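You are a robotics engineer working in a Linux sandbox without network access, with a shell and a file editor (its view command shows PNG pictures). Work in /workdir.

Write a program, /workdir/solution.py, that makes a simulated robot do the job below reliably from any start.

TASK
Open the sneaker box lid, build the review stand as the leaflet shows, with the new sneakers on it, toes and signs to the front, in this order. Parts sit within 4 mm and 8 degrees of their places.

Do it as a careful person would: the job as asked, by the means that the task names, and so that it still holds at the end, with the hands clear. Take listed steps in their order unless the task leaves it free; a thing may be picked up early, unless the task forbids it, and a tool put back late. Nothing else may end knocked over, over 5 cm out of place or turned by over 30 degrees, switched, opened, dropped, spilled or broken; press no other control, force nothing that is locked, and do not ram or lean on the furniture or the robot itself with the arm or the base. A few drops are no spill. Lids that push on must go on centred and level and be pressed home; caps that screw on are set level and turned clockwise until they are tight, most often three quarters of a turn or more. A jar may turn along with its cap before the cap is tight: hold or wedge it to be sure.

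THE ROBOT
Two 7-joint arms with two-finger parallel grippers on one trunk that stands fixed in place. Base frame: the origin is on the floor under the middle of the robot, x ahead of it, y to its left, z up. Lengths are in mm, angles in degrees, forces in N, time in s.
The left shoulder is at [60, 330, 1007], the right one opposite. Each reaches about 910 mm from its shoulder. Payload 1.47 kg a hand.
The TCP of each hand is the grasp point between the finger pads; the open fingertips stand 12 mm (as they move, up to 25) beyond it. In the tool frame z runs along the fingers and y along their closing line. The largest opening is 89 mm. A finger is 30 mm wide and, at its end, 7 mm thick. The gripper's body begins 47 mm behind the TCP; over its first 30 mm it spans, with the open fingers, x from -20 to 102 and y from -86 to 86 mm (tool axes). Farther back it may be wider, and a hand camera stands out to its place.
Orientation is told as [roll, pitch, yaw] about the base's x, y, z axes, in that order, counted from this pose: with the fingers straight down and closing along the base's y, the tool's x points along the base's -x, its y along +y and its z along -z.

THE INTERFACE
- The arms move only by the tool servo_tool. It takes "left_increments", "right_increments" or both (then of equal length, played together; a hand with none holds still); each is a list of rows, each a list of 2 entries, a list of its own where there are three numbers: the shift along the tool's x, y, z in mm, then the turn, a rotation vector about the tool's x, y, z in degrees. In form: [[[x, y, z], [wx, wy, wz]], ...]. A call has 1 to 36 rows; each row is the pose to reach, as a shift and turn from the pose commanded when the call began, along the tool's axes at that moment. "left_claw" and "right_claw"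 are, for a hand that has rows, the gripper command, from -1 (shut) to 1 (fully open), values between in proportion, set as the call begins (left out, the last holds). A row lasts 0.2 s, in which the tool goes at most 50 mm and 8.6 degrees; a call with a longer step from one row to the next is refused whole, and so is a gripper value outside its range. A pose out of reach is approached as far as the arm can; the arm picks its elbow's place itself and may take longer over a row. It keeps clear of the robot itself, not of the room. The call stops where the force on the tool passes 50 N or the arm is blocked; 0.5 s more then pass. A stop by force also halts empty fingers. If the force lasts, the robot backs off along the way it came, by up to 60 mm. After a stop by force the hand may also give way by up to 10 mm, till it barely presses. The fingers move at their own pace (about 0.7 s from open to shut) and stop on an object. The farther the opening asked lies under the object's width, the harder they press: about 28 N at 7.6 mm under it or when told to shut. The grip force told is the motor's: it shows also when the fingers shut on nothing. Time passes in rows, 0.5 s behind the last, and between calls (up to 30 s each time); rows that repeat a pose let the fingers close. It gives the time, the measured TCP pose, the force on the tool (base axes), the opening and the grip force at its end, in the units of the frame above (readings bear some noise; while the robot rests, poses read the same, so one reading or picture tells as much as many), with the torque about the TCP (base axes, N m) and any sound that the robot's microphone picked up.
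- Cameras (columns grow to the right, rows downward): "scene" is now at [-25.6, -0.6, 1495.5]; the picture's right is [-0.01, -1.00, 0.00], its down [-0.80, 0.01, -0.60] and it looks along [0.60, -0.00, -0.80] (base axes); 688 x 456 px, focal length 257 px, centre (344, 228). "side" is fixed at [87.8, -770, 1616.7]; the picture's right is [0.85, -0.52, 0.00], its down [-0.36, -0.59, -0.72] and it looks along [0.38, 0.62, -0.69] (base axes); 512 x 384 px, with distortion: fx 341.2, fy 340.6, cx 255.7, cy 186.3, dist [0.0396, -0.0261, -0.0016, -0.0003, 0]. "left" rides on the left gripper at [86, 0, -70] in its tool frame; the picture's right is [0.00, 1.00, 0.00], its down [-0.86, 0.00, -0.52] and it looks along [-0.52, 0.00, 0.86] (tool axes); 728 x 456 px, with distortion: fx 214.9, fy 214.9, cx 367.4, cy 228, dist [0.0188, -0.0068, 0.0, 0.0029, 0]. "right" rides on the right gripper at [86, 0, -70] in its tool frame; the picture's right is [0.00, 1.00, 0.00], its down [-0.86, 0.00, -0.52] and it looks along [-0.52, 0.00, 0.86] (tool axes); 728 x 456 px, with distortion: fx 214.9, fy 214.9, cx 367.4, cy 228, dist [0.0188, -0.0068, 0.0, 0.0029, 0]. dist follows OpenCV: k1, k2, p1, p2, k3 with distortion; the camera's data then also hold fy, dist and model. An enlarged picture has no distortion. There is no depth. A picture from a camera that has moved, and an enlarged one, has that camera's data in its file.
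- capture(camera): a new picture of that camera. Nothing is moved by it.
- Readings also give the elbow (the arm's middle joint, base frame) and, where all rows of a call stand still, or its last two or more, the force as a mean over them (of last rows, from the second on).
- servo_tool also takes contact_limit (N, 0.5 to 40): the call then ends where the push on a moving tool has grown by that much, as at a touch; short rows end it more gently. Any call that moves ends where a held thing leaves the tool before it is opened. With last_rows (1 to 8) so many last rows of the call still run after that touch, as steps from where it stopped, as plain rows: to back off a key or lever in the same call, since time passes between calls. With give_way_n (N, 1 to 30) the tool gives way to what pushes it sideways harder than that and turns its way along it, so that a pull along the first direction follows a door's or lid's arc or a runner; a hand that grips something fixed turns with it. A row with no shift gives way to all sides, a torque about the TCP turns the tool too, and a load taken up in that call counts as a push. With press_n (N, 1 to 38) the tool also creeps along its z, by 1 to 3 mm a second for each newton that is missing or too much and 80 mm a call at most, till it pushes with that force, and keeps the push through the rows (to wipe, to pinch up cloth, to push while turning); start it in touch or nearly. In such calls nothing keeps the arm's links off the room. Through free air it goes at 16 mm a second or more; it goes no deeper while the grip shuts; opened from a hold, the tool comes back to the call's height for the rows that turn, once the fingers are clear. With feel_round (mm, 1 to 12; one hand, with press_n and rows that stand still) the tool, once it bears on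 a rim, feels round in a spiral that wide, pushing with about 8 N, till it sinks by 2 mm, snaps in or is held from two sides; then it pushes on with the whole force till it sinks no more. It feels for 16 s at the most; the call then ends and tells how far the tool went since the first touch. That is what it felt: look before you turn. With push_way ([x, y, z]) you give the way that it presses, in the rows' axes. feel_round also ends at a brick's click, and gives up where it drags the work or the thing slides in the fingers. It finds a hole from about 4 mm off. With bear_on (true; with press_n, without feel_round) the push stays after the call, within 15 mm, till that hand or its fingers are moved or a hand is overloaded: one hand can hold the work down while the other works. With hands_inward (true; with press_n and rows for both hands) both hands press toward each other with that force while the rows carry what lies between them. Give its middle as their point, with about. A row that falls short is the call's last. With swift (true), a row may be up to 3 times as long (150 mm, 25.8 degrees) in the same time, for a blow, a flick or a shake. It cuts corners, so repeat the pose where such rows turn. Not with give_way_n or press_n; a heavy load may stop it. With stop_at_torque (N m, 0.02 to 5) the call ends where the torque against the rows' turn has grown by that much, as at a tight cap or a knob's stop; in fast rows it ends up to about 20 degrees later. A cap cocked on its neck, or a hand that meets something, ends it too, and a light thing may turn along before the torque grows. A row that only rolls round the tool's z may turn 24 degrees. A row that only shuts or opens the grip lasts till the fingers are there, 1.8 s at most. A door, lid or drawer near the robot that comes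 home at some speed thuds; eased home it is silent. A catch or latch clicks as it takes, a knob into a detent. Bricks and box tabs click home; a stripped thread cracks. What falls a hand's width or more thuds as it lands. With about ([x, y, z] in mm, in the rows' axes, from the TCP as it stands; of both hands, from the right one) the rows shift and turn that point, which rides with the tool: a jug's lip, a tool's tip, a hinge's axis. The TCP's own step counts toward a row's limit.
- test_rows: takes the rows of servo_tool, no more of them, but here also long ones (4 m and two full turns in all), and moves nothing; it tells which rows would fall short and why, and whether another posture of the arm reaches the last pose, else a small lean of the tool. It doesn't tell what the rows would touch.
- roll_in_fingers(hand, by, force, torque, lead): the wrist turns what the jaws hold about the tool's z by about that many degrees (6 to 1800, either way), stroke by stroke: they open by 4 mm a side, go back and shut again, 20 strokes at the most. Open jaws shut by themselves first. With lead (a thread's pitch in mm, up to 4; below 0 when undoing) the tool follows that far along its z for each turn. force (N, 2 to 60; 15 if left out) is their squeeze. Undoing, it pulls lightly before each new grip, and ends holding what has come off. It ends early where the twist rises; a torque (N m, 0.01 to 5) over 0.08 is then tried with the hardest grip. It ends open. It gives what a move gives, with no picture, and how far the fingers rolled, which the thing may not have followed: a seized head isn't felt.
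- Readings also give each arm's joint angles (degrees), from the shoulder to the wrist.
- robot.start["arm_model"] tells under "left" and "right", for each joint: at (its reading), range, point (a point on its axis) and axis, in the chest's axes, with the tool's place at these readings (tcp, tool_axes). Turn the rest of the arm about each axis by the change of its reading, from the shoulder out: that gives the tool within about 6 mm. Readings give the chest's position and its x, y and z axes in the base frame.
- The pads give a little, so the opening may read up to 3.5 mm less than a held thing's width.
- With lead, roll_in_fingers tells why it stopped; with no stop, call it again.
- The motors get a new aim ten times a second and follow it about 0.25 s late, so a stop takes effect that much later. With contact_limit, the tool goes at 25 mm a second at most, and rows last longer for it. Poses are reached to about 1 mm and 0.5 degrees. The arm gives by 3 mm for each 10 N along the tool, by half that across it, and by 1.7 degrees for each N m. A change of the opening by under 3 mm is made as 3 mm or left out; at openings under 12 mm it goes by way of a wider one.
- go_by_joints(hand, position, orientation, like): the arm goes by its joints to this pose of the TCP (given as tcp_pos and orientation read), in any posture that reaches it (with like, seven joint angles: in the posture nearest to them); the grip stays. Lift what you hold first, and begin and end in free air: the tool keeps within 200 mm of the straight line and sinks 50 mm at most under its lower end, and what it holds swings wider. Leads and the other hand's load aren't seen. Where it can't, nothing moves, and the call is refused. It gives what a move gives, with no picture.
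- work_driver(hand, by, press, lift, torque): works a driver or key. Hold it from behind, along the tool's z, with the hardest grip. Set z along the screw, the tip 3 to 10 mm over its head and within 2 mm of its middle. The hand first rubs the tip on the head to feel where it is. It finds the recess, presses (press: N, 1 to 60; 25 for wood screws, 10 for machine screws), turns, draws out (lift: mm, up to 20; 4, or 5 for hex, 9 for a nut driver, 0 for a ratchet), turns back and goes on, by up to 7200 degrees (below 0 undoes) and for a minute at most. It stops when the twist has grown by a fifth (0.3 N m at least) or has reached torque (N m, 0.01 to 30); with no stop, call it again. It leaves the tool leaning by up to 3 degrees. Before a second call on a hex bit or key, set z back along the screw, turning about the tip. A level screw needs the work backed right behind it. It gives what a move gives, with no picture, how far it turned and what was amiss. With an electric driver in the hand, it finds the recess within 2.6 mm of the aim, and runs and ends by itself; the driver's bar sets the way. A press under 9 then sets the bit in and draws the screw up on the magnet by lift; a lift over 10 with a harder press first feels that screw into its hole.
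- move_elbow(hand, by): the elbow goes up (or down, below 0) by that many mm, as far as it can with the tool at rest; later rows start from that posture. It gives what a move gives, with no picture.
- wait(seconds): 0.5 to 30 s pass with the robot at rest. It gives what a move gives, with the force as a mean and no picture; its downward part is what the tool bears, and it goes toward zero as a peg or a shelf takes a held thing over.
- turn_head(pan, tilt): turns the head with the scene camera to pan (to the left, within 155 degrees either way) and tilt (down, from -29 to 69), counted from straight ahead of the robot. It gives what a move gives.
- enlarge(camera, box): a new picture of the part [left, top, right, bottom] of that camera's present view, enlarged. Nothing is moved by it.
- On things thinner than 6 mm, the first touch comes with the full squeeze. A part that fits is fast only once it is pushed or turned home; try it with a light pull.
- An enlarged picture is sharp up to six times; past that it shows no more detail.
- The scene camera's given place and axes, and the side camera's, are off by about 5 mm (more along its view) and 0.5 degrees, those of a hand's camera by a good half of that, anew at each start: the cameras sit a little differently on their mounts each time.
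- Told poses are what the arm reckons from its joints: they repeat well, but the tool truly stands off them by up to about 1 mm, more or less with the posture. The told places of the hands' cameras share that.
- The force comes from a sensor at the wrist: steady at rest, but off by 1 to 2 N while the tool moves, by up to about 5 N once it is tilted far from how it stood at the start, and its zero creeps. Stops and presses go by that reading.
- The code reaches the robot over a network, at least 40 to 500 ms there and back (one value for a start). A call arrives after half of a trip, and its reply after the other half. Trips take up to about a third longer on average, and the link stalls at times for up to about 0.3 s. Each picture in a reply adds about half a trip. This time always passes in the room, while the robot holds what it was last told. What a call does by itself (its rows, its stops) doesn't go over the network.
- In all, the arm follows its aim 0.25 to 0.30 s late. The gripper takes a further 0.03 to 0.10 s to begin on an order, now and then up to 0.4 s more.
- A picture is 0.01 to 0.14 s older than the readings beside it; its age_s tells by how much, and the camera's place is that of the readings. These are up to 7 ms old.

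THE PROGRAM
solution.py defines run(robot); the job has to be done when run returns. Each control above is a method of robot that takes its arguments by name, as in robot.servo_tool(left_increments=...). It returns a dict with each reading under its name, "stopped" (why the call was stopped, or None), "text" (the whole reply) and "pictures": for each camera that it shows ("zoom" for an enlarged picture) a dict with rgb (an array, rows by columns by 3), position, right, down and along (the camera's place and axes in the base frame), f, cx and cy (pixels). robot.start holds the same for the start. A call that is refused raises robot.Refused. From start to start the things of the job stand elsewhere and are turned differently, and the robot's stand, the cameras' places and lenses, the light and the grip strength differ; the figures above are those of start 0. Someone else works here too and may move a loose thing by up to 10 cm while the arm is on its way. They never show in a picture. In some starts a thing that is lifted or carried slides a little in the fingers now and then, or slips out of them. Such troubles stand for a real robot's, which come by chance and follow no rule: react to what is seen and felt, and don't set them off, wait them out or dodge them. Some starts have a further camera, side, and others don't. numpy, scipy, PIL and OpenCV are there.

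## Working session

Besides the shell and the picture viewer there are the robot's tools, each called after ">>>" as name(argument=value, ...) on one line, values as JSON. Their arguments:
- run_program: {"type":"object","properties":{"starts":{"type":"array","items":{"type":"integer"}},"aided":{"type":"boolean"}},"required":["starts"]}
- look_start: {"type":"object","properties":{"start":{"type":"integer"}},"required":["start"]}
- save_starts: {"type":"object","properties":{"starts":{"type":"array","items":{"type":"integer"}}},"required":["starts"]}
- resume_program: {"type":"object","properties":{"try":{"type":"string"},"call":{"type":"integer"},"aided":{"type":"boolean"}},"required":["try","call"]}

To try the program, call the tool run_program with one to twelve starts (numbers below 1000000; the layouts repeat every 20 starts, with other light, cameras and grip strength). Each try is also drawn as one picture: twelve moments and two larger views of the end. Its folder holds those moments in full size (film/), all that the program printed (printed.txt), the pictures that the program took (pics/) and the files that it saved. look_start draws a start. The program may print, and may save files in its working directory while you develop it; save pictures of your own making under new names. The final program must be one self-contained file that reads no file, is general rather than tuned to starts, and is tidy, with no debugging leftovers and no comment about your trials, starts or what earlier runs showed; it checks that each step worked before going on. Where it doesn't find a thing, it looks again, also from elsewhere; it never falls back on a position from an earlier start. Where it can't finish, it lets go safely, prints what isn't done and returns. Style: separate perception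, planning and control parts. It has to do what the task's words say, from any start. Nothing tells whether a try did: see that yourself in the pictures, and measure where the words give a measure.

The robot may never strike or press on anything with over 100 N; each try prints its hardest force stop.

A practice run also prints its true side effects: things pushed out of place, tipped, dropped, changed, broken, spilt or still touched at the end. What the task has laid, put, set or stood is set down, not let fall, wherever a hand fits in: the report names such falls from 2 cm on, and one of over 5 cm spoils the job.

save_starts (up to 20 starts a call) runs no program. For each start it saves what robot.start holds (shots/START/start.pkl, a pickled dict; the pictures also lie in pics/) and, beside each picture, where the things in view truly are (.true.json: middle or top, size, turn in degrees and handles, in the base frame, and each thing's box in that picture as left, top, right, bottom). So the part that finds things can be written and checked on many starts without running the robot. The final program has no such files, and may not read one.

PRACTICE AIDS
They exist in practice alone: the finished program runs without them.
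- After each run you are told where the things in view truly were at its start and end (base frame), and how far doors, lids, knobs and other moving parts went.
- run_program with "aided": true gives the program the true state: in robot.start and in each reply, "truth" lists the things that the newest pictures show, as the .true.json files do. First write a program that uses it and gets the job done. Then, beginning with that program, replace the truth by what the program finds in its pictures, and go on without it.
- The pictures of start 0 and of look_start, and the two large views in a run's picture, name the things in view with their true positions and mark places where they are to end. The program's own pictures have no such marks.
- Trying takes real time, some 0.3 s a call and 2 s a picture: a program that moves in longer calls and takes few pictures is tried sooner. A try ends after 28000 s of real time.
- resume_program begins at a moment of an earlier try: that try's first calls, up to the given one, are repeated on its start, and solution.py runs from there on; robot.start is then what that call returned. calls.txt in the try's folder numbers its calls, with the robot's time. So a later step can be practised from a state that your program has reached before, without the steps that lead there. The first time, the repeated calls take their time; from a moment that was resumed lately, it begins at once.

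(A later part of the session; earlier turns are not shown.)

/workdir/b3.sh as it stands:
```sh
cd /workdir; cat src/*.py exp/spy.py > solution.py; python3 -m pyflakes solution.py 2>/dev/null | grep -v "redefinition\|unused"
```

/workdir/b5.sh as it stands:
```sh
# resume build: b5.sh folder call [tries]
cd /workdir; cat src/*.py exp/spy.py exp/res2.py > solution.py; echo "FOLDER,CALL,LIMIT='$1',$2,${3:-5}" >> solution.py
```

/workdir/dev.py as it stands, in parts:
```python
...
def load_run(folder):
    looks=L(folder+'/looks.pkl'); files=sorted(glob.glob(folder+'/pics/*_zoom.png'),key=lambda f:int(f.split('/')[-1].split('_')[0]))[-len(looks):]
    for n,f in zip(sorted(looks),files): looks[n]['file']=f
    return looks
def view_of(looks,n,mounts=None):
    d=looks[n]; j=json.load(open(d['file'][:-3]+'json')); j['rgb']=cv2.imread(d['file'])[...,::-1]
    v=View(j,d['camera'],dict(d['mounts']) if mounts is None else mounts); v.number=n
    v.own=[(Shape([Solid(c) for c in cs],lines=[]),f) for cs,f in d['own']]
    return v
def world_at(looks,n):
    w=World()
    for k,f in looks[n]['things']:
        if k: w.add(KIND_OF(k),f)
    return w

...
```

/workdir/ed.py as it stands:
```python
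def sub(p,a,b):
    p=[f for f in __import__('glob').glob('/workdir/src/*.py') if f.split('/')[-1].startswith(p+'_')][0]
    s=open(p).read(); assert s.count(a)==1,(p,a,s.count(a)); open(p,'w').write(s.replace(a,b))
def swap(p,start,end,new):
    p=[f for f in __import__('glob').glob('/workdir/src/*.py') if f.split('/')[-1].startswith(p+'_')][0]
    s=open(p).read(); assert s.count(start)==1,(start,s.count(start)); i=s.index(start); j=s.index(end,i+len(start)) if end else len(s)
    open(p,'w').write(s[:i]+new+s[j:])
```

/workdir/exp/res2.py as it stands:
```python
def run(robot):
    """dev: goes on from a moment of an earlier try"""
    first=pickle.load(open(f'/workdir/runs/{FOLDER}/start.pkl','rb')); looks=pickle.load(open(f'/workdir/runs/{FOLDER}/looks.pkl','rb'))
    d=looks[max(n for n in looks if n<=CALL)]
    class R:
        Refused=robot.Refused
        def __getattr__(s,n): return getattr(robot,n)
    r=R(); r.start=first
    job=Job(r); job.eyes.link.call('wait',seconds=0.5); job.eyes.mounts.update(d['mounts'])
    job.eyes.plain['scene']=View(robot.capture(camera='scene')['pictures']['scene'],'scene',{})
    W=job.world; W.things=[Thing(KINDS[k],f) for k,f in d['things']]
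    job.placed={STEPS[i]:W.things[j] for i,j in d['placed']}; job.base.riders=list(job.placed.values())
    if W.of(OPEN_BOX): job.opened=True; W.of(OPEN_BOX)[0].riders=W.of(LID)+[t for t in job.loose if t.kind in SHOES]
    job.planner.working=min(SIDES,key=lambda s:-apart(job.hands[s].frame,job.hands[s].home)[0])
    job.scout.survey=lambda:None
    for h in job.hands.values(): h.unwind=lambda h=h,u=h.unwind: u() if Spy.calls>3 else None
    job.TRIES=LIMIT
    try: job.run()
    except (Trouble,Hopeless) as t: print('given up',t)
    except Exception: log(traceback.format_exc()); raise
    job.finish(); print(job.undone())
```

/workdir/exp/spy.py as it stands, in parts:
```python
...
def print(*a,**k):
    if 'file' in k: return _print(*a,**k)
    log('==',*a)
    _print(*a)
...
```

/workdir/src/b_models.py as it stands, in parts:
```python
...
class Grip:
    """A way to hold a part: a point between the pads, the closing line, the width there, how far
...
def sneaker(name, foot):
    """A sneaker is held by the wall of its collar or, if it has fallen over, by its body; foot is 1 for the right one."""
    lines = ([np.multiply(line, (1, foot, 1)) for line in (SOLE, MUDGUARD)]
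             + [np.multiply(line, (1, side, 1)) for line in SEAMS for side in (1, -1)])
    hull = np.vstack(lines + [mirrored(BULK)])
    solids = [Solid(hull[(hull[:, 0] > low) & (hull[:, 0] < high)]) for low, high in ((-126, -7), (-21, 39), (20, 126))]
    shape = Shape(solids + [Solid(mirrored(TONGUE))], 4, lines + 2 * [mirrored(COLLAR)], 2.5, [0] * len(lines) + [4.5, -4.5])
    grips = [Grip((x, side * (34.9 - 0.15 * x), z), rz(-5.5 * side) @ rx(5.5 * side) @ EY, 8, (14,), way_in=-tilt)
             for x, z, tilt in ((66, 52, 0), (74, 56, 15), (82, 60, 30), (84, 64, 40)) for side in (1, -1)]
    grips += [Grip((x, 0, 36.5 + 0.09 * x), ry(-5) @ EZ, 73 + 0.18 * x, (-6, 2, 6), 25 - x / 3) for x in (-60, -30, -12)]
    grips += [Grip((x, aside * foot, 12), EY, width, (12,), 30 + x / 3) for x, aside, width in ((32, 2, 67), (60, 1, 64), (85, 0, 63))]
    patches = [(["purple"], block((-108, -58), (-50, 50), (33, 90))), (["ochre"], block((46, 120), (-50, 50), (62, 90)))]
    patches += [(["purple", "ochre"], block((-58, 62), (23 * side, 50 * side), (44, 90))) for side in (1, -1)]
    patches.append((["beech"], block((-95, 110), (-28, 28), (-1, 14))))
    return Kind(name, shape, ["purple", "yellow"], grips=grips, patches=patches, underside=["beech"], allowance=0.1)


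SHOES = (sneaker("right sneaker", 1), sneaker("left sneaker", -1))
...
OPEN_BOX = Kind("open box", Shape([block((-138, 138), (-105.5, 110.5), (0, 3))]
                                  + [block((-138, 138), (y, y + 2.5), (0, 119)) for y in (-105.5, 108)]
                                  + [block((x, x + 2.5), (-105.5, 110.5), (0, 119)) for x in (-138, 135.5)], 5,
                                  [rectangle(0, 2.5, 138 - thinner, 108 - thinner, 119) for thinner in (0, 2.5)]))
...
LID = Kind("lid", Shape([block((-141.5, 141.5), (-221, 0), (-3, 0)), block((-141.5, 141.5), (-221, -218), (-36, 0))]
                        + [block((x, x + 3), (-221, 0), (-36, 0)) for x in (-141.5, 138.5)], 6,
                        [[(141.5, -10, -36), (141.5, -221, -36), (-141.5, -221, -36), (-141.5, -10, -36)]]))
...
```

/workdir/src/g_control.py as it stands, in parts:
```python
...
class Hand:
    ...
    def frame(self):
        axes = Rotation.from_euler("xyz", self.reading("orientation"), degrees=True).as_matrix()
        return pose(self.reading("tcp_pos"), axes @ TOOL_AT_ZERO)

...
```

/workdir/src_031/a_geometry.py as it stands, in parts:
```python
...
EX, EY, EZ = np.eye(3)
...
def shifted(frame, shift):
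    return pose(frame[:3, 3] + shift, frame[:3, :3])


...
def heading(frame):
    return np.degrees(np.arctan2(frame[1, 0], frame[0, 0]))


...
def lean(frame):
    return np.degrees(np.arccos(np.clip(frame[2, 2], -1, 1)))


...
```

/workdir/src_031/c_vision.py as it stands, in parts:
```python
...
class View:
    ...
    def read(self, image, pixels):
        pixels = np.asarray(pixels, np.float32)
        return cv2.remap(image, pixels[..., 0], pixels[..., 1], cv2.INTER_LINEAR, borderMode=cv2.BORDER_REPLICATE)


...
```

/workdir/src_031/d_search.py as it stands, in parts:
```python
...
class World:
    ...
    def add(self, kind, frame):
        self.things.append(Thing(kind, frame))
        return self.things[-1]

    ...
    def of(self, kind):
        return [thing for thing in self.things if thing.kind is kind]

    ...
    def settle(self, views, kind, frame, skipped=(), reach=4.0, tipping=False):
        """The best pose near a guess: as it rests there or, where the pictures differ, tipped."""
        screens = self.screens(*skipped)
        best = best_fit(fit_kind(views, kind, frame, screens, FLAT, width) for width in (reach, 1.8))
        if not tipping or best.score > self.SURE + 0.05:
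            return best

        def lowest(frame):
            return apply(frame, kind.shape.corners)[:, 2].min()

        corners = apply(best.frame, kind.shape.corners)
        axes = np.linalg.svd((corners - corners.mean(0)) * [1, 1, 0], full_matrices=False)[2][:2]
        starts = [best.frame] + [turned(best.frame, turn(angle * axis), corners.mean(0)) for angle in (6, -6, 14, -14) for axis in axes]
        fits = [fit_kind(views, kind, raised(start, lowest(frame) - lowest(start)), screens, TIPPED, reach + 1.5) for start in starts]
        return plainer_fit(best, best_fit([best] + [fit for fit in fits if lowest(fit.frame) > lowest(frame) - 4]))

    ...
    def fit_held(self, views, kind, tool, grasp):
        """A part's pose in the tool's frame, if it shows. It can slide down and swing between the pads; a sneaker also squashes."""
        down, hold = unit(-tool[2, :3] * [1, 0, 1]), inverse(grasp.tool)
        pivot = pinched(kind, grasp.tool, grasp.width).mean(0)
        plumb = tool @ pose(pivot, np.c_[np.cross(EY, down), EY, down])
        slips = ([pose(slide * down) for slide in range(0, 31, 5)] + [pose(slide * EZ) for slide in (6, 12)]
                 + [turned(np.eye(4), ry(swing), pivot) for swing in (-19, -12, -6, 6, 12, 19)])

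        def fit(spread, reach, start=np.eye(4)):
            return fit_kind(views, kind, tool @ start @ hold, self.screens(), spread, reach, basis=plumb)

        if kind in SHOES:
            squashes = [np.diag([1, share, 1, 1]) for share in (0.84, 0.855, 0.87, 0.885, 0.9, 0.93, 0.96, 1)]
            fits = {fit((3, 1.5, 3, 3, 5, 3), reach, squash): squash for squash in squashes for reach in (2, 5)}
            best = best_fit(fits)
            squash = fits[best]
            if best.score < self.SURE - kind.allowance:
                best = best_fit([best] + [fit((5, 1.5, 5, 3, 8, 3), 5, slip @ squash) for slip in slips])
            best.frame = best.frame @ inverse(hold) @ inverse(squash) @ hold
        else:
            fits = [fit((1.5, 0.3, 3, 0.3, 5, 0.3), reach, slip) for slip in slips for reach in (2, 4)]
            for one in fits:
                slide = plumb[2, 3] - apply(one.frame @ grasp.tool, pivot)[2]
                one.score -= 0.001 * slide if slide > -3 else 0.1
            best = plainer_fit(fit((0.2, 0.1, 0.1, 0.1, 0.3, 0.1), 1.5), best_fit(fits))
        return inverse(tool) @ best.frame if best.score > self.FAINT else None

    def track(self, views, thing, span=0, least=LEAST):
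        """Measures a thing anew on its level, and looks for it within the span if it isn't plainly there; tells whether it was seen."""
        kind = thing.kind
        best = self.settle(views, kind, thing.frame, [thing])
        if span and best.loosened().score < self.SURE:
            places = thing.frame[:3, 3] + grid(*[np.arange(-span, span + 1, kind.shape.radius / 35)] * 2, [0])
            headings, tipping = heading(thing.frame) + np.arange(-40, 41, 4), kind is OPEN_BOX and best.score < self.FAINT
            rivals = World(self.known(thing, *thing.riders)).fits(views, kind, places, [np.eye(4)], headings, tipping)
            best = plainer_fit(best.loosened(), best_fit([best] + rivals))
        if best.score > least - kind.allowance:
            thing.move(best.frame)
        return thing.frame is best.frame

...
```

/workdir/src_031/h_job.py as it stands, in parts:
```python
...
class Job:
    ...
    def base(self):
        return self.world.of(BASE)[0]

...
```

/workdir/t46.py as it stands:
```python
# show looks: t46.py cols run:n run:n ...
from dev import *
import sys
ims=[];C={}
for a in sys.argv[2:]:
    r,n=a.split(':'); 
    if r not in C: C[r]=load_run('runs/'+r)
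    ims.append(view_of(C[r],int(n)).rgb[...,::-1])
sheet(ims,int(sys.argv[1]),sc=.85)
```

```bash
cd /workdir; cut -c1-210 runs/034_start144/log.txt | grep -v "  fits" | head -30; sed -n 519,560p runs/034_start144/calls.txt | tr '\n' ';' | cut -c1-900
```

```text
  897 #1 MOVE ('left sneaker', 'left', 136, 'HANDOVER at [392.7 -98.7 888.7] w8', 'tilt 14>82 w63 at [517.8 391.5 753.2] margin 0.5')
  912 #8   track left sneaker [8] True 0.50 n134 [1.7 0.7] ERR[-1.8  0.5  0.3] yaw1 tilt 163.7/164
  918 #12   pinch 57.2 [1.2 0.2 2.4] [-8. 32.  2. 96. -2. 66. -4.]
  922 #14 TASK hand_over
  929 #19   hold [18, 19] 0.29 n361 [0. 0. 0.] [ 0. -0.  0.] was ERR[-15.4  18.9 -16.1] yaw-24 tilt 76.9/63 now ERR[-15.4  18.9 -16.1] yaw-24 tilt 76.9/63
  929 #19   add arm [455.1 -79.5 949.8] -20 
  929 #19   add arm [392.8 -98.8 888.9] 21 
  929 #19   add arm [0. 0. 0.] 0 
  938 #24   pinch 26.8 [ 12.2 -51.9   7. ] [ 29.  19. -47. 125.  70. 111. -95.]
  939 #25   add arm [457.  -70.6 948.3] -21 
  939 #25   add arm [394.2 -88.9 887.7] 20 
  939 #25   add arm [0. 0. 0.] 0 
  944 #28 == trying to place the left sneaker: the right hand did not arrive: out of reach
  944 #28 TASK free
  954 #32 == trying to set down the left sneaker: the left hand did not arrive: out of reach
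  954 #32 TASK free
  958 #38   hold [37, 38] 0.34 n213 [0. 0. 0.] [ 0. -0.  0.] was ERR[-16.6  -0.2   9.1] yaw-0 tilt 164.2/148 now ERR[-16.6  -0.2   9.1] yaw-0 tilt 164.2/148
  966 #41     servo_tool stopped in row 19 (left hand): the force on the tool changed by as much as was asked; the commanded pose now l  
  966 #41     down  [-0.4 -0.3 -4.5] [-1.9  0.8 -2.1]
  966 #41   let_down [-0.4 -0.3 -4.5] 58.0
  969 #43 MOVE ('left sneaker', 'left', 152, 'HANDOVER at [368.7 -87.7 937.9] w8', 'tilt 1>86 w63 at [515.7 391.6 753.2] margin -2.0')
  976 #46   track left sneaker [46] True 0.54 n200 [3.6 0.5] ERR[-5.6  0.2  0.3] yaw1 tilt 163.7/164
  981 #49   pinch 58.0 [ 1.3 -0.6  2. ] [ -9.  22.   3. 115.  -1.  42.  -5.]
  984 #51 TASK hand_over
  990 #56   hold [55, 56] 0.24 n370 [0. 0. 0.] [ 0. -0.  0.] was ERR[-33.9  29.2   2.2] yaw-35 tilt 91.3/85 now ERR[-33.9  29.2   2.2] yaw-35 tilt 91.3/85
  990 #56   add arm [454.8 -80.3 950.3] -7 
  990 #56   add arm [368.8 -88.3 938.2] 8 
  990 #56   add arm [0. 0. 0.] 0 
 1000 #62     servo_tool stopped in row 4 (right hand): the force on the tool changed by as much as was asked; the commanded pose now l  
 1000 #62   pinch 26.0 [  5.2 -45.6   3.1] [ 16.  24. -33. 127.  75. 108. -78.]
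519 897.3 s wait;520 897.3 s capture;521 903.1 s test_rows;522 906.3 s servo_tool;523 907.3 s servo_tool;524 907.4 s test_rows;525 910.6 s servo_tool;526 911.6 s servo_tool;527 911.7 s enlarge;528 913.0 s servo_tool;529 914.0 s servo_tool;530 916.4 s servo_tool;531 918.1 s servo_tool;532 920.7 s servo_tool;533 921.7 s servo_tool;534 922.2 s test_rows;535 927.6 s servo_tool;536 928.6 s servo_tool;537 928.6 s enlarge;538 928.8 s enlarge;539 930.6 s test_rows;540 934.8 s servo_tool;541 935.8 s servo_tool;542 937.0 s servo_tool;543 938.0 s servo_tool;544 938.8 s servo_tool;545 940.2 s servo_tool;546 940.3 s test_rows;547 944.5 s servo_tool;548 946.2 s servo_tool;549 946.7 s test_rows;550 952.5 s servo_tool;551 953.5 s servo_tool;552 955.1 s servo_tool;553 955.3 s test_rows;554 956.5 s servo_tool;555 957.5 s servo_tool;556 957.5 s enlarge;557 957.6 s enlarge;558 960.2 s servo_tool;559 961.2 s
```

View /workdir/runs/034_start144/film.png

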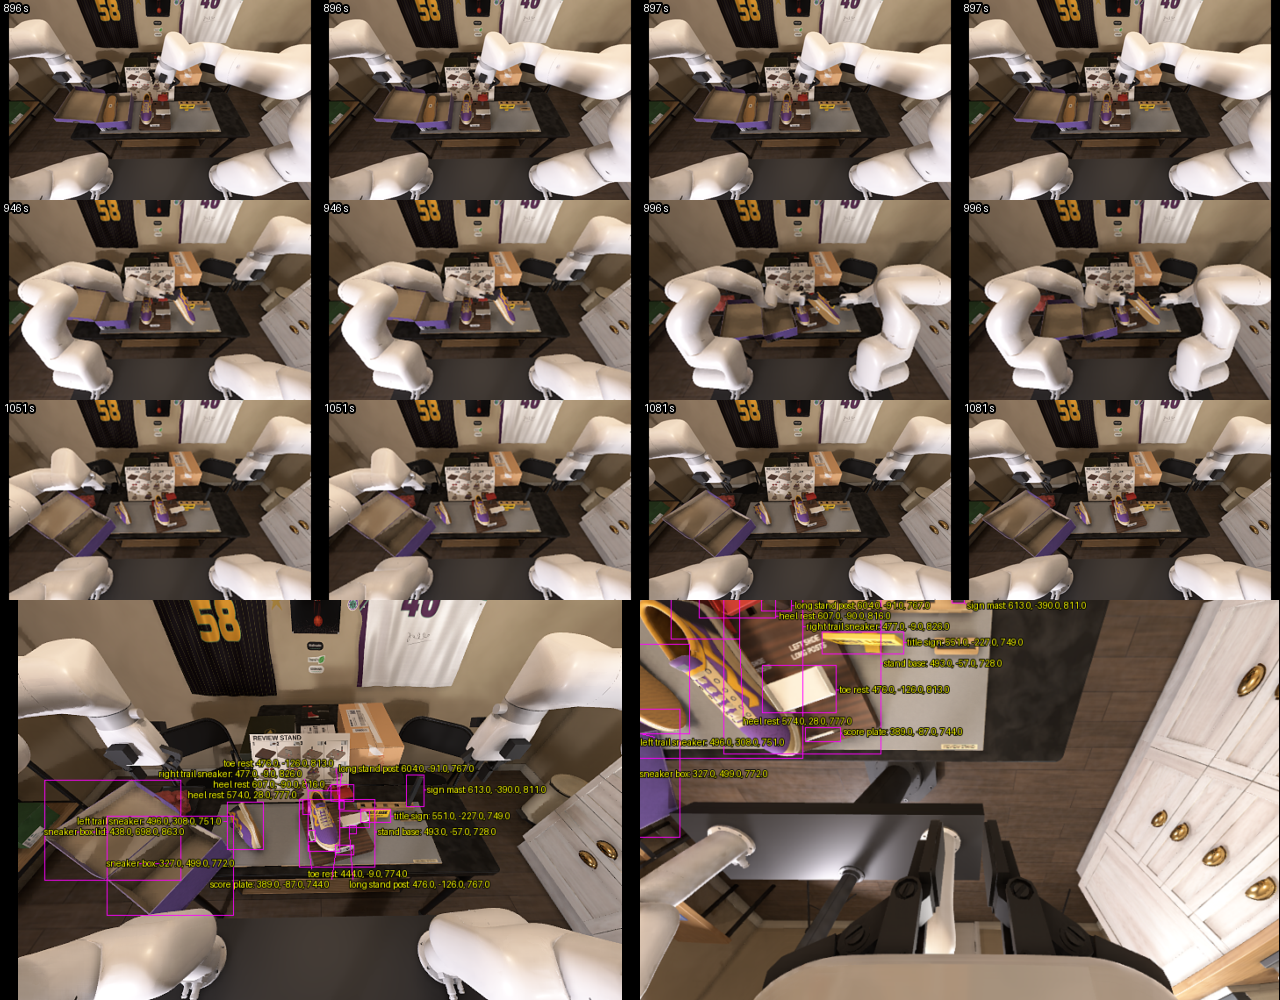

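```bash
cd /workdir && python3 - <<'E'
from ed import *
sub('b','''    grips += [Grip((x, aside * foot, 12), EY, width, (12,), 30 + x / 3) for x, aside, width in ((32, 2, 67), (60, 1, 64), (85, 0, 63))]
''','''    grips += [Grip((x, 2.5 * foot, 12), EY, 73 - 0.2 * x, (12,), 30 + x) for x in (8, 30)]
''')
sub('b','(-6, 2, 6), 25 - x / 3) for x in (-60, -30, -12)]','(-6, 2, 6), 25 - x / 3) for x in (-45, -30, -12)]')
sub('d','for swing in (-19, -12, -6, 6, 12, 19)])','for swing in (-28, -19, -12, -6, 6, 12, 19, 28)])')
E
sh b5.sh 030_start111 451 5; sed -n 450,453p runs/030_start111/calls.txt
```

```text
450 869.4 s enlarge
451 869.8 s enlarge
452 900.1 s enlarge
453 900.6 s enlarge
```

>>> resume_program(try="030_start111", call=451, aided=true)

```text
start 111: the program crashed; ended at 872 s after 2 calls; force stops 0; side effects: none; picture: runs/035_start111/film.png
truly, at the start (base frame, mm): sneaker box lid middle [495.0, 371.0, 831.0], turned to -0.0 degrees (shut 0.0, open 165.0); stand base middle [495.0, 90.0, 728.0], turned -90.0 degrees; short stand post middle [529.0, -76.0, 741.0], turned 66.0 degrees; short stand post middle [432.0, -258.0, 741.0], turned -27.0 degrees; heel rest middle [726.0, -172.0, 729.0], turned 109.0 degrees; toe rest middle [462.0, -140.0, 732.0], turned 178.0 degrees; long stand post middle [613.0, -190.0, 761.0], turned -90.0 degrees; long stand post middle [613.0, -240.0, 761.0], turned -90.0 degrees; heel rest middle [496.0, -444.0, 729.0], turned -11.0 degrees; toe rest middle [358.0, -268.0, 732.0], turned -69.0 degrees; sign mast middle [613.0, -340.0, 811.0], turned -90.0 degrees; title sign middle [551.0, -175.0, 749.0], turned -90.0 degrees; score plate middle [547.0, -335.0, 738.0], turned -90.0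 degrees
truly, at the end (base frame, mm): sneaker box lid middle [511.0, 684.0, 855.0], turned to 165.0 degrees (shut 0.0, open 165.0); stand base middle [495.0, 90.0, 728.0], turned -90.0 degrees; short stand post middle [593.0, 152.0, 747.0], turned 0.0 degrees; short stand post middle [461.0, 152.0, 747.0], turned -89.0 degrees; heel rest middle [597.0, 28.0, 816.0], turned -90.0 degrees; toe rest middle [461.0, 28.0, 813.0], turned -90.0 degrees; right trail sneaker middle [489.0, 143.0, 826.0], turned -180.0 degrees; long stand post middle [461.0, 28.0, 767.0], turned -90.0 degrees; long stand post middle [593.0, 28.0, 767.0], turned -90.0 degrees; heel rest middle [596.0, 151.0, 776.0], turned -90.0 degrees; toe rest middle [461.0, 152.0, 773.0], turned -89.0 degrees; left trail sneaker middle [517.0, 277.0, 751.0], turned 169.0 degrees; sign mast middle [613.0, -340.0, 811.0], turned -90.0 degrees; title sign middle [551.0, -175.0, 749.0], turned -90.0 degrees; score plate middle [387.0, 90.0, 744.0], turned -90.0 degrees; gray work board middle [495.0, 50.0, 722.0], turned -90.0 degrees
truly, parts that move: sneaker box lid turns from 0 (shut) to 165 (open) degrees: -0 at the start, -0 to 165 on the way, 165 at the end; left long carton flap turns from 0 (shut) to 160 (open) degrees: 0 at the start, 0 to 0 on the way, 0 at the end
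Traceback (most recent call last):
  File "solution.py", line 2648, in run
    try: job.run()
         ~~~~~~~^^
  File "solution.py", line 2232, in run
    action()
    ~~~~~~^^
  File "solution.py", line 2330, in mount
    move, direct = self.planner.next_move(choices, self.seat_of(step), [thing for thing in self.loose if thing.kind in PARTS])
                   ~~~~~~~~~~~~~~~~~~~~~~^^^^^^^^^^^^^^^^^^^^^^^^^^^^^^^^^^^^^^^^^^^^^^^^^^^^^^^^^^^^^^^^^^^^^^^^^^^^^^^^^^^^^
  File "solution.py", line 2520, in <lambda>
    old=getattr(cls,name); setattr(cls,name,lambda *a,**k:f(old,*a,**k))
                                                          ~^^^^^^^^^^^^
  File "solution.py", line 2575, in _
    m,d=old(s,*a); log('MOVE',m and (m.thing.kind.name,m.side,round(m.cost),f'HANDOVER at {m.place[:3,3]} w{m.onward.grasp.width}' if m.onward else 'direct' if d else f'stage {m.place[:3,3]}',f'tilt {180-lean(m.thing.frame@m.grasp.tool):.0f}>{180-lean(m.place@m.grasp.tool):.0f} w{m.grasp.width} at {m.thing.middle} margin {s.margin}')); return m,d
        ~~~^^^^^^
  File "solution.py", line 1602, in next_move
    kind = choices[0].kind
           ~~~~~~~^^^
IndexError: list index out of range
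```

```bash
cd /workdir && python3 - <<'E'
s=open('exp/res2.py').read()
if 'job.to_review=True' not in s:
    s=s.replace("    job.scout.survey=lambda:None\n","""    job.scout.survey=lambda:None
    for k in SHOES if job.opened else ():
        if not W.of(k): job.lost.append(W.add(k,shifted(job.base.frame,[20,170,0]))); job.to_review=True
""")
    open('exp/res2.py','w').write(s)
E
sh b5.sh 030_start111 451 5
```

```text
(no output)
```

>>> resume_program(try="030_start111", call=451, aided=true)

```text
start 111: the program ran to its end; ended at 937 s after 41 calls; force stops 0; side effects: none; picture: runs/036_start111/film.png
truly, at the start (base frame, mm): sneaker box lid middle [495.0, 371.0, 831.0], turned to -0.0 degrees (shut 0.0, open 165.0); stand base middle [495.0, 90.0, 728.0], turned -90.0 degrees; short stand post middle [529.0, -76.0, 741.0], turned 66.0 degrees; short stand post middle [432.0, -258.0, 741.0], turned -27.0 degrees; heel rest middle [726.0, -172.0, 729.0], turned 109.0 degrees; toe rest middle [462.0, -140.0, 732.0], turned 178.0 degrees; long stand post middle [613.0, -190.0, 761.0], turned -90.0 degrees; long stand post middle [613.0, -240.0, 761.0], turned -90.0 degrees; heel rest middle [496.0, -444.0, 729.0], turned -11.0 degrees; toe rest middle [358.0, -268.0, 732.0], turned -69.0 degrees; sign mast middle [613.0, -340.0, 811.0], turned -90.0 degrees; title sign middle [551.0, -175.0, 749.0], turned -90.0 degrees; score plate middle [547.0, -335.0, 738.0], turned -90.0 degrees
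truly, at the end (base frame, mm): sneaker box lid middle [511.0, 684.0, 855.0], turned to 165.0 degrees (shut 0.0, open 165.0); stand base middle [495.0, 90.0, 728.0], turned -90.0 degrees; heel rest middle [597.0, 28.0, 816.0], turned -90.0 degrees; toe rest middle [461.0, 28.0, 813.0], turned -90.0 degrees; right trail sneaker middle [489.0, 143.0, 826.0], turned -180.0 degrees; long stand post middle [461.0, 28.0, 767.0], turned -90.0 degrees; long stand post middle [593.0, 28.0, 767.0], turned -90.0 degrees; heel rest middle [596.0, 151.0, 776.0], turned -90.0 degrees; toe rest middle [461.0, 152.0, 773.0], turned -89.0 degrees; left trail sneaker middle [517.0, 277.0, 751.0], turned 169.0 degrees; sign mast middle [613.0, -340.0, 811.0], turned -90.0 degrees; title sign middle [551.0, -175.0, 749.0], turned -90.0 degrees; score plate middle [387.0, 90.0, 744.0], turned -90.0 degrees; sneaker box middle [500.0, 451.0, 781.0], turned -93.0 degrees
truly, parts that move: sneaker box lid turns from 0 (shut) to 165 (open) degrees: -0 at the start, -0 to 165 on the way, 165 at the end
given up the open box is not to be seen
['the left sneaker', 'the mast', 'the title sign']
```

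```bash
cd /workdir; grep -v "  tie" runs/036_start111/log.txt | cut -c1-170 | head -20; python3 t46.py 3 036_start111:10 036_start111:11 036_start111:7 2>&1 | tail -2; python3 - <<'E'
import pickle
lk=pickle.load(open('/workdir/runs/036_start111/looks.pkl','rb')); print(sorted(lk))
E
```

```text
  871 #1   add left sneaker [514.2 260.6 716. ] 0 ERR[ -2.8 -16.4   9. ] yaw11 tilt 0.0/164
  871 #1 TASK find_lost
  887 #11   track base [7, 10, 11] True 0.74 n634 [0.2 0. ] ERR[-0.6  0.5 -0. ] yaw-0 tilt 0.0/0
  894 #14     go_by_joints None  
  903 #21   fits open box [17, 20, 21] [0.35, 0.3, 0.25, 0.23] [501.4 452.  716. ]
  903 #21   track open box [17, 20, 21] False 0.36 n943 [0. 0.] 
  908 #25   fits open box [20, 24, 25] [0.4, 0.3, 0.28, 0.24] [501.2 451.4 716. ]
  908 #25   track open box [20, 24, 25] False 0.40 n997 [0. 0.] 
  914 #29   fits open box [24, 28, 29] [0.4, 0.3, 0.23, 0.22] [502.5 452.9 716. ]
  914 #29   track open box [24, 28, 29] False 0.36 n968 [0. 0.] 
  923 #33   fits open box [28, 32, 33] [0.33, 0.28, 0.28, 0.24] [502.8 453.5 716. ]
  923 #33   track open box [28, 32, 33] False 0.33 n974 [0. 0.] 
  932 #37   fits open box [32, 36, 37] [0.37, 0.31, 0.25, 0.24] [499.5 450.7 716. ]
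  932 #37   track open box [32, 36, 37] False 0.35 n1011 [0. 0.] 
  932 #37 == given up the open box is not to be seen
  937 #40 == ['the left sneaker', 'the mast', 'the title sign']
[7, 10, 11, 17, 20, 21, 24, 25, 28, 29, 32, 33, 36, 37]
```

```bash
cd /workdir && python3 - <<'E'
from ed import *
sub('d','if lowest(fit.frame) > lowest(frame) - 4]))','if lowest(fit.frame) > lowest(frame) - (9 if kind is OPEN_BOX else 4)]))')
sub('d','kind is OPEN_BOX and best.score < self.FAINT','kind is OPEN_BOX and best.score < least')
E
cat > t63.py <<'E'
from dev import *
np.set_printoptions(precision=1,suppress=True,linewidth=200)
lk=load_run('runs/036_start111')
for ns in ((17,20,21),(20,24,25),(28,32,33)):
    W=world_at(lk,ns[-1]); b=W.of(OPEN_BOX)[0]; b.riders=W.of(LID); W.unsure={W.of(SHOES[1])[0]}
    V=[view_of(lk,n) for n in ns]; r=W.track(V,b,130); print(r,b.frame[:3,3],lean(b.frame),heading(b.frame),W.settle(V,OPEN_BOX,b.frame,[b]).score)
E
python3 t63.py
```

```text
True [499.1 443.3 722.1] 5.520057299423604 -2.658797764895717 0.723111508914163
True [499.1 443.6 722.2] 5.442611961477798 -2.635995779020123 0.7216853926889578
True [499.1 443.4 722.3] 5.459253580526352 -2.615299753797782 0.6516942672914091
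```

```bash
cd /workdir && sh b5.sh 030_start111 451 5
```

```text
(no output)
```

>>> resume_program(try="030_start111", call=451, aided=true)

```text
start 111: the program ran to its end; ended at 1368 s after 250 calls; force stops 0; side effects: none; picture: runs/037_start111/film.png
truly, at the start (base frame, mm): sneaker box lid middle [495.0, 371.0, 831.0], turned to -0.0 degrees (shut 0.0, open 165.0); stand base middle [495.0, 90.0, 728.0], turned -90.0 degrees; short stand post middle [529.0, -76.0, 741.0], turned 66.0 degrees; short stand post middle [432.0, -258.0, 741.0], turned -27.0 degrees; heel rest middle [726.0, -172.0, 729.0], turned 109.0 degrees; toe rest middle [462.0, -140.0, 732.0], turned 178.0 degrees; long stand post middle [613.0, -190.0, 761.0], turned -90.0 degrees; long stand post middle [613.0, -240.0, 761.0], turned -90.0 degrees; heel rest middle [496.0, -444.0, 729.0], turned -11.0 degrees; toe rest middle [358.0, -268.0, 732.0], turned -69.0 degrees; sign mast middle [613.0, -340.0, 811.0], turned -90.0 degrees; title sign middle [551.0, -175.0, 749.0], turned -90.0 degrees; score plate middle [547.0, -335.0, 738.0], turned -90.0 degrees
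truly, at the end (base frame, mm): sneaker box lid middle [511.0, 684.0, 855.0], turned to 165.0 degrees (shut 0.0, open 165.0); stand base middle [495.0, 90.0, 728.0], turned -90.0 degrees; heel rest middle [596.0, 28.0, 817.0], turned -90.0 degrees; toe rest middle [461.0, 28.0, 813.0], turned -90.0 degrees; right trail sneaker middle [493.0, 151.0, 826.0], turned -179.0 degrees; long stand post middle [461.0, 28.0, 767.0], turned -90.0 degrees; long stand post middle [593.0, 28.0, 767.0], turned -90.0 degrees; heel rest middle [597.0, 152.0, 776.0], turned -90.0 degrees; toe rest middle [461.0, 152.0, 773.0], turned -89.0 degrees; left trail sneaker middle [517.0, 277.0, 751.0], turned 169.0 degrees; sign mast middle [613.0, -340.0, 811.0], turned -90.0 degrees; title sign middle [551.0, -175.0, 749.0], turned -90.0 degrees; score plate middle [387.0, 90.0, 744.0], turned -90.0 degrees; sneaker box middle [500.0, 451.0, 781.0], turned -93.0 degrees
truly, parts that move: sneaker box lid turns from 0 (shut) to 165 (open) degrees: -0 at the start, -0 to 165 on the way, 165 at the end
trying to place the left sneaker: no grasp fits
trying to place the left sneaker: no grasp fits
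trying to place the left sneaker: no grasp fits
trying to place the left sneaker: the left sneaker is not seen where it was
trying to place the left sneaker: no grasp fits
given up could not find the left sneaker
['the left sneaker', 'the mast', 'the title sign']
```

```bash
cd /workdir; grep -v "  tie\|  fits\|track base\|seated" runs/037_start111/log.txt | cut -c1-200 | head -50
```

```text
  871 #1   add left sneaker [514.2 260.6 716. ] 0 ERR[ -2.8 -16.4   9. ] yaw11 tilt 0.0/164
  871 #1 TASK find_lost
  894 #14     go_by_joints None  
  904 #22   track open box [17, 21, 22] True 0.74 n1134 [10.8  5.5] 
  920 #32 TASK review
  976 #56 TASK find_lost
  999 #69     go_by_joints None  
 1021 #84 TASK review
 1057 #95 MOVE ('right sneaker', 'right', 8, 'direct', 'tilt 16>16 w8 at [488.1 142.9 827.3] margin 2.5')
 1063 #98   track right sneaker [98] True 0.63 n287 [0.7 0.1] ERR[-0.7  0.3  0.3] yaw0 tilt 2.1/2
 1068 #101   pinch 7.6 [-0.  -0.5 -0.1] [ 33.  41.  16.  83. -30.  51.  57.]
 1074 #107   hold [106, 107] 0.57 n483 [-1.2  0.5  2.4] [0.4 0.  0.5] was ERR[-0.3  1.8 -0.4] yaw-0 tilt 0.2/1 now ERR[-0.7  1.6 -2.7] yaw-1 tilt 0.4/1
 1085 #113     servo_tool stopped in row 6 (right hand): the force on the tool changed by as much as was asked; the commanded pose now l  
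 1085 #113     down  [ 0.3  0.2 -1.6] [-1.  -0.2  1.8]
 1085 #113   let_down [ 0.3  0.2 -1.6] 7.6
 1099 #122 == placed right sneaker
 1099 #122 MOVE None
 1099 #122 == trying to place the left sneaker: no grasp fits
 1099 #122 TASK find_lost
 1129 #141   track open box [137, 140, 141] True 0.72 n978 [0.2 0. ] 
 1140 #150 MOVE None
 1140 #150 == trying to place the left sneaker: no grasp fits
 1140 #150 TASK find_lost
 1184 #164     go_by_joints None  
 1194 #172   track open box [168, 171, 172] True 0.71 n978 [0.2 0. ] 
 1205 #181 MOVE None
 1205 #181 == trying to place the left sneaker: no grasp fits
 1205 #181 TASK find_lost
 1256 #202   track open box [197, 201, 202] True 0.72 n978 [0.1 0. ] 
 1268 #212 MOVE ('left sneaker', 'left', 145, 'HANDOVER at [421.5 -71.8 943.3] w8', 'tilt 17>84 w67.0 at [513.9 276.  756. ] margin -2.0')
 1297 #215   track left sneaker [215] False 0.36 n197 [0. 0.] ERR[-3.  -1.3  6.1] yaw1 tilt 166.7/164
 1297 #215 == trying to place the left sneaker: the left sneaker is not seen where it was
 1297 #215 TASK find_lost
 1322 #230     go_by_joints None  
 1331 #237   track open box [233, 236, 237] True 0.72 n978 [0.1 0. ] 
 1342 #246 MOVE None
 1342 #246 == trying to place the left sneaker: no grasp fits
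 1342 #246 == given up could not find the left sneaker
 1368 #249 == ['the left sneaker', 'the mast', 'the title sign']
```

```bash
cd /workdir; sh b3.sh; tail -2 solution.py | cut -c1-100; cat > ev.py <<'E'
# summary of runs: ev.py run-prefix ; end errors are read from the last truth in looks.pkl
import sys,glob,pickle,re,numpy as np
for d in sorted(glob.glob(f'/workdir/runs/{sys.argv[1]}_*')):
    P=[l.strip() for l in open(d+'/printed.txt') if l.strip()]
    print(d.split('/')[-1],' | '.join(p.replace('trying to place the ','')[:70] for p in P))
E
```

```text
    except Exception: log(traceback.format_exc()); raise
    _print('clock',Spy.clock,'calls',Spy.calls,'looks',len(Spy.looks),'cpu',round(time.process_time(
```

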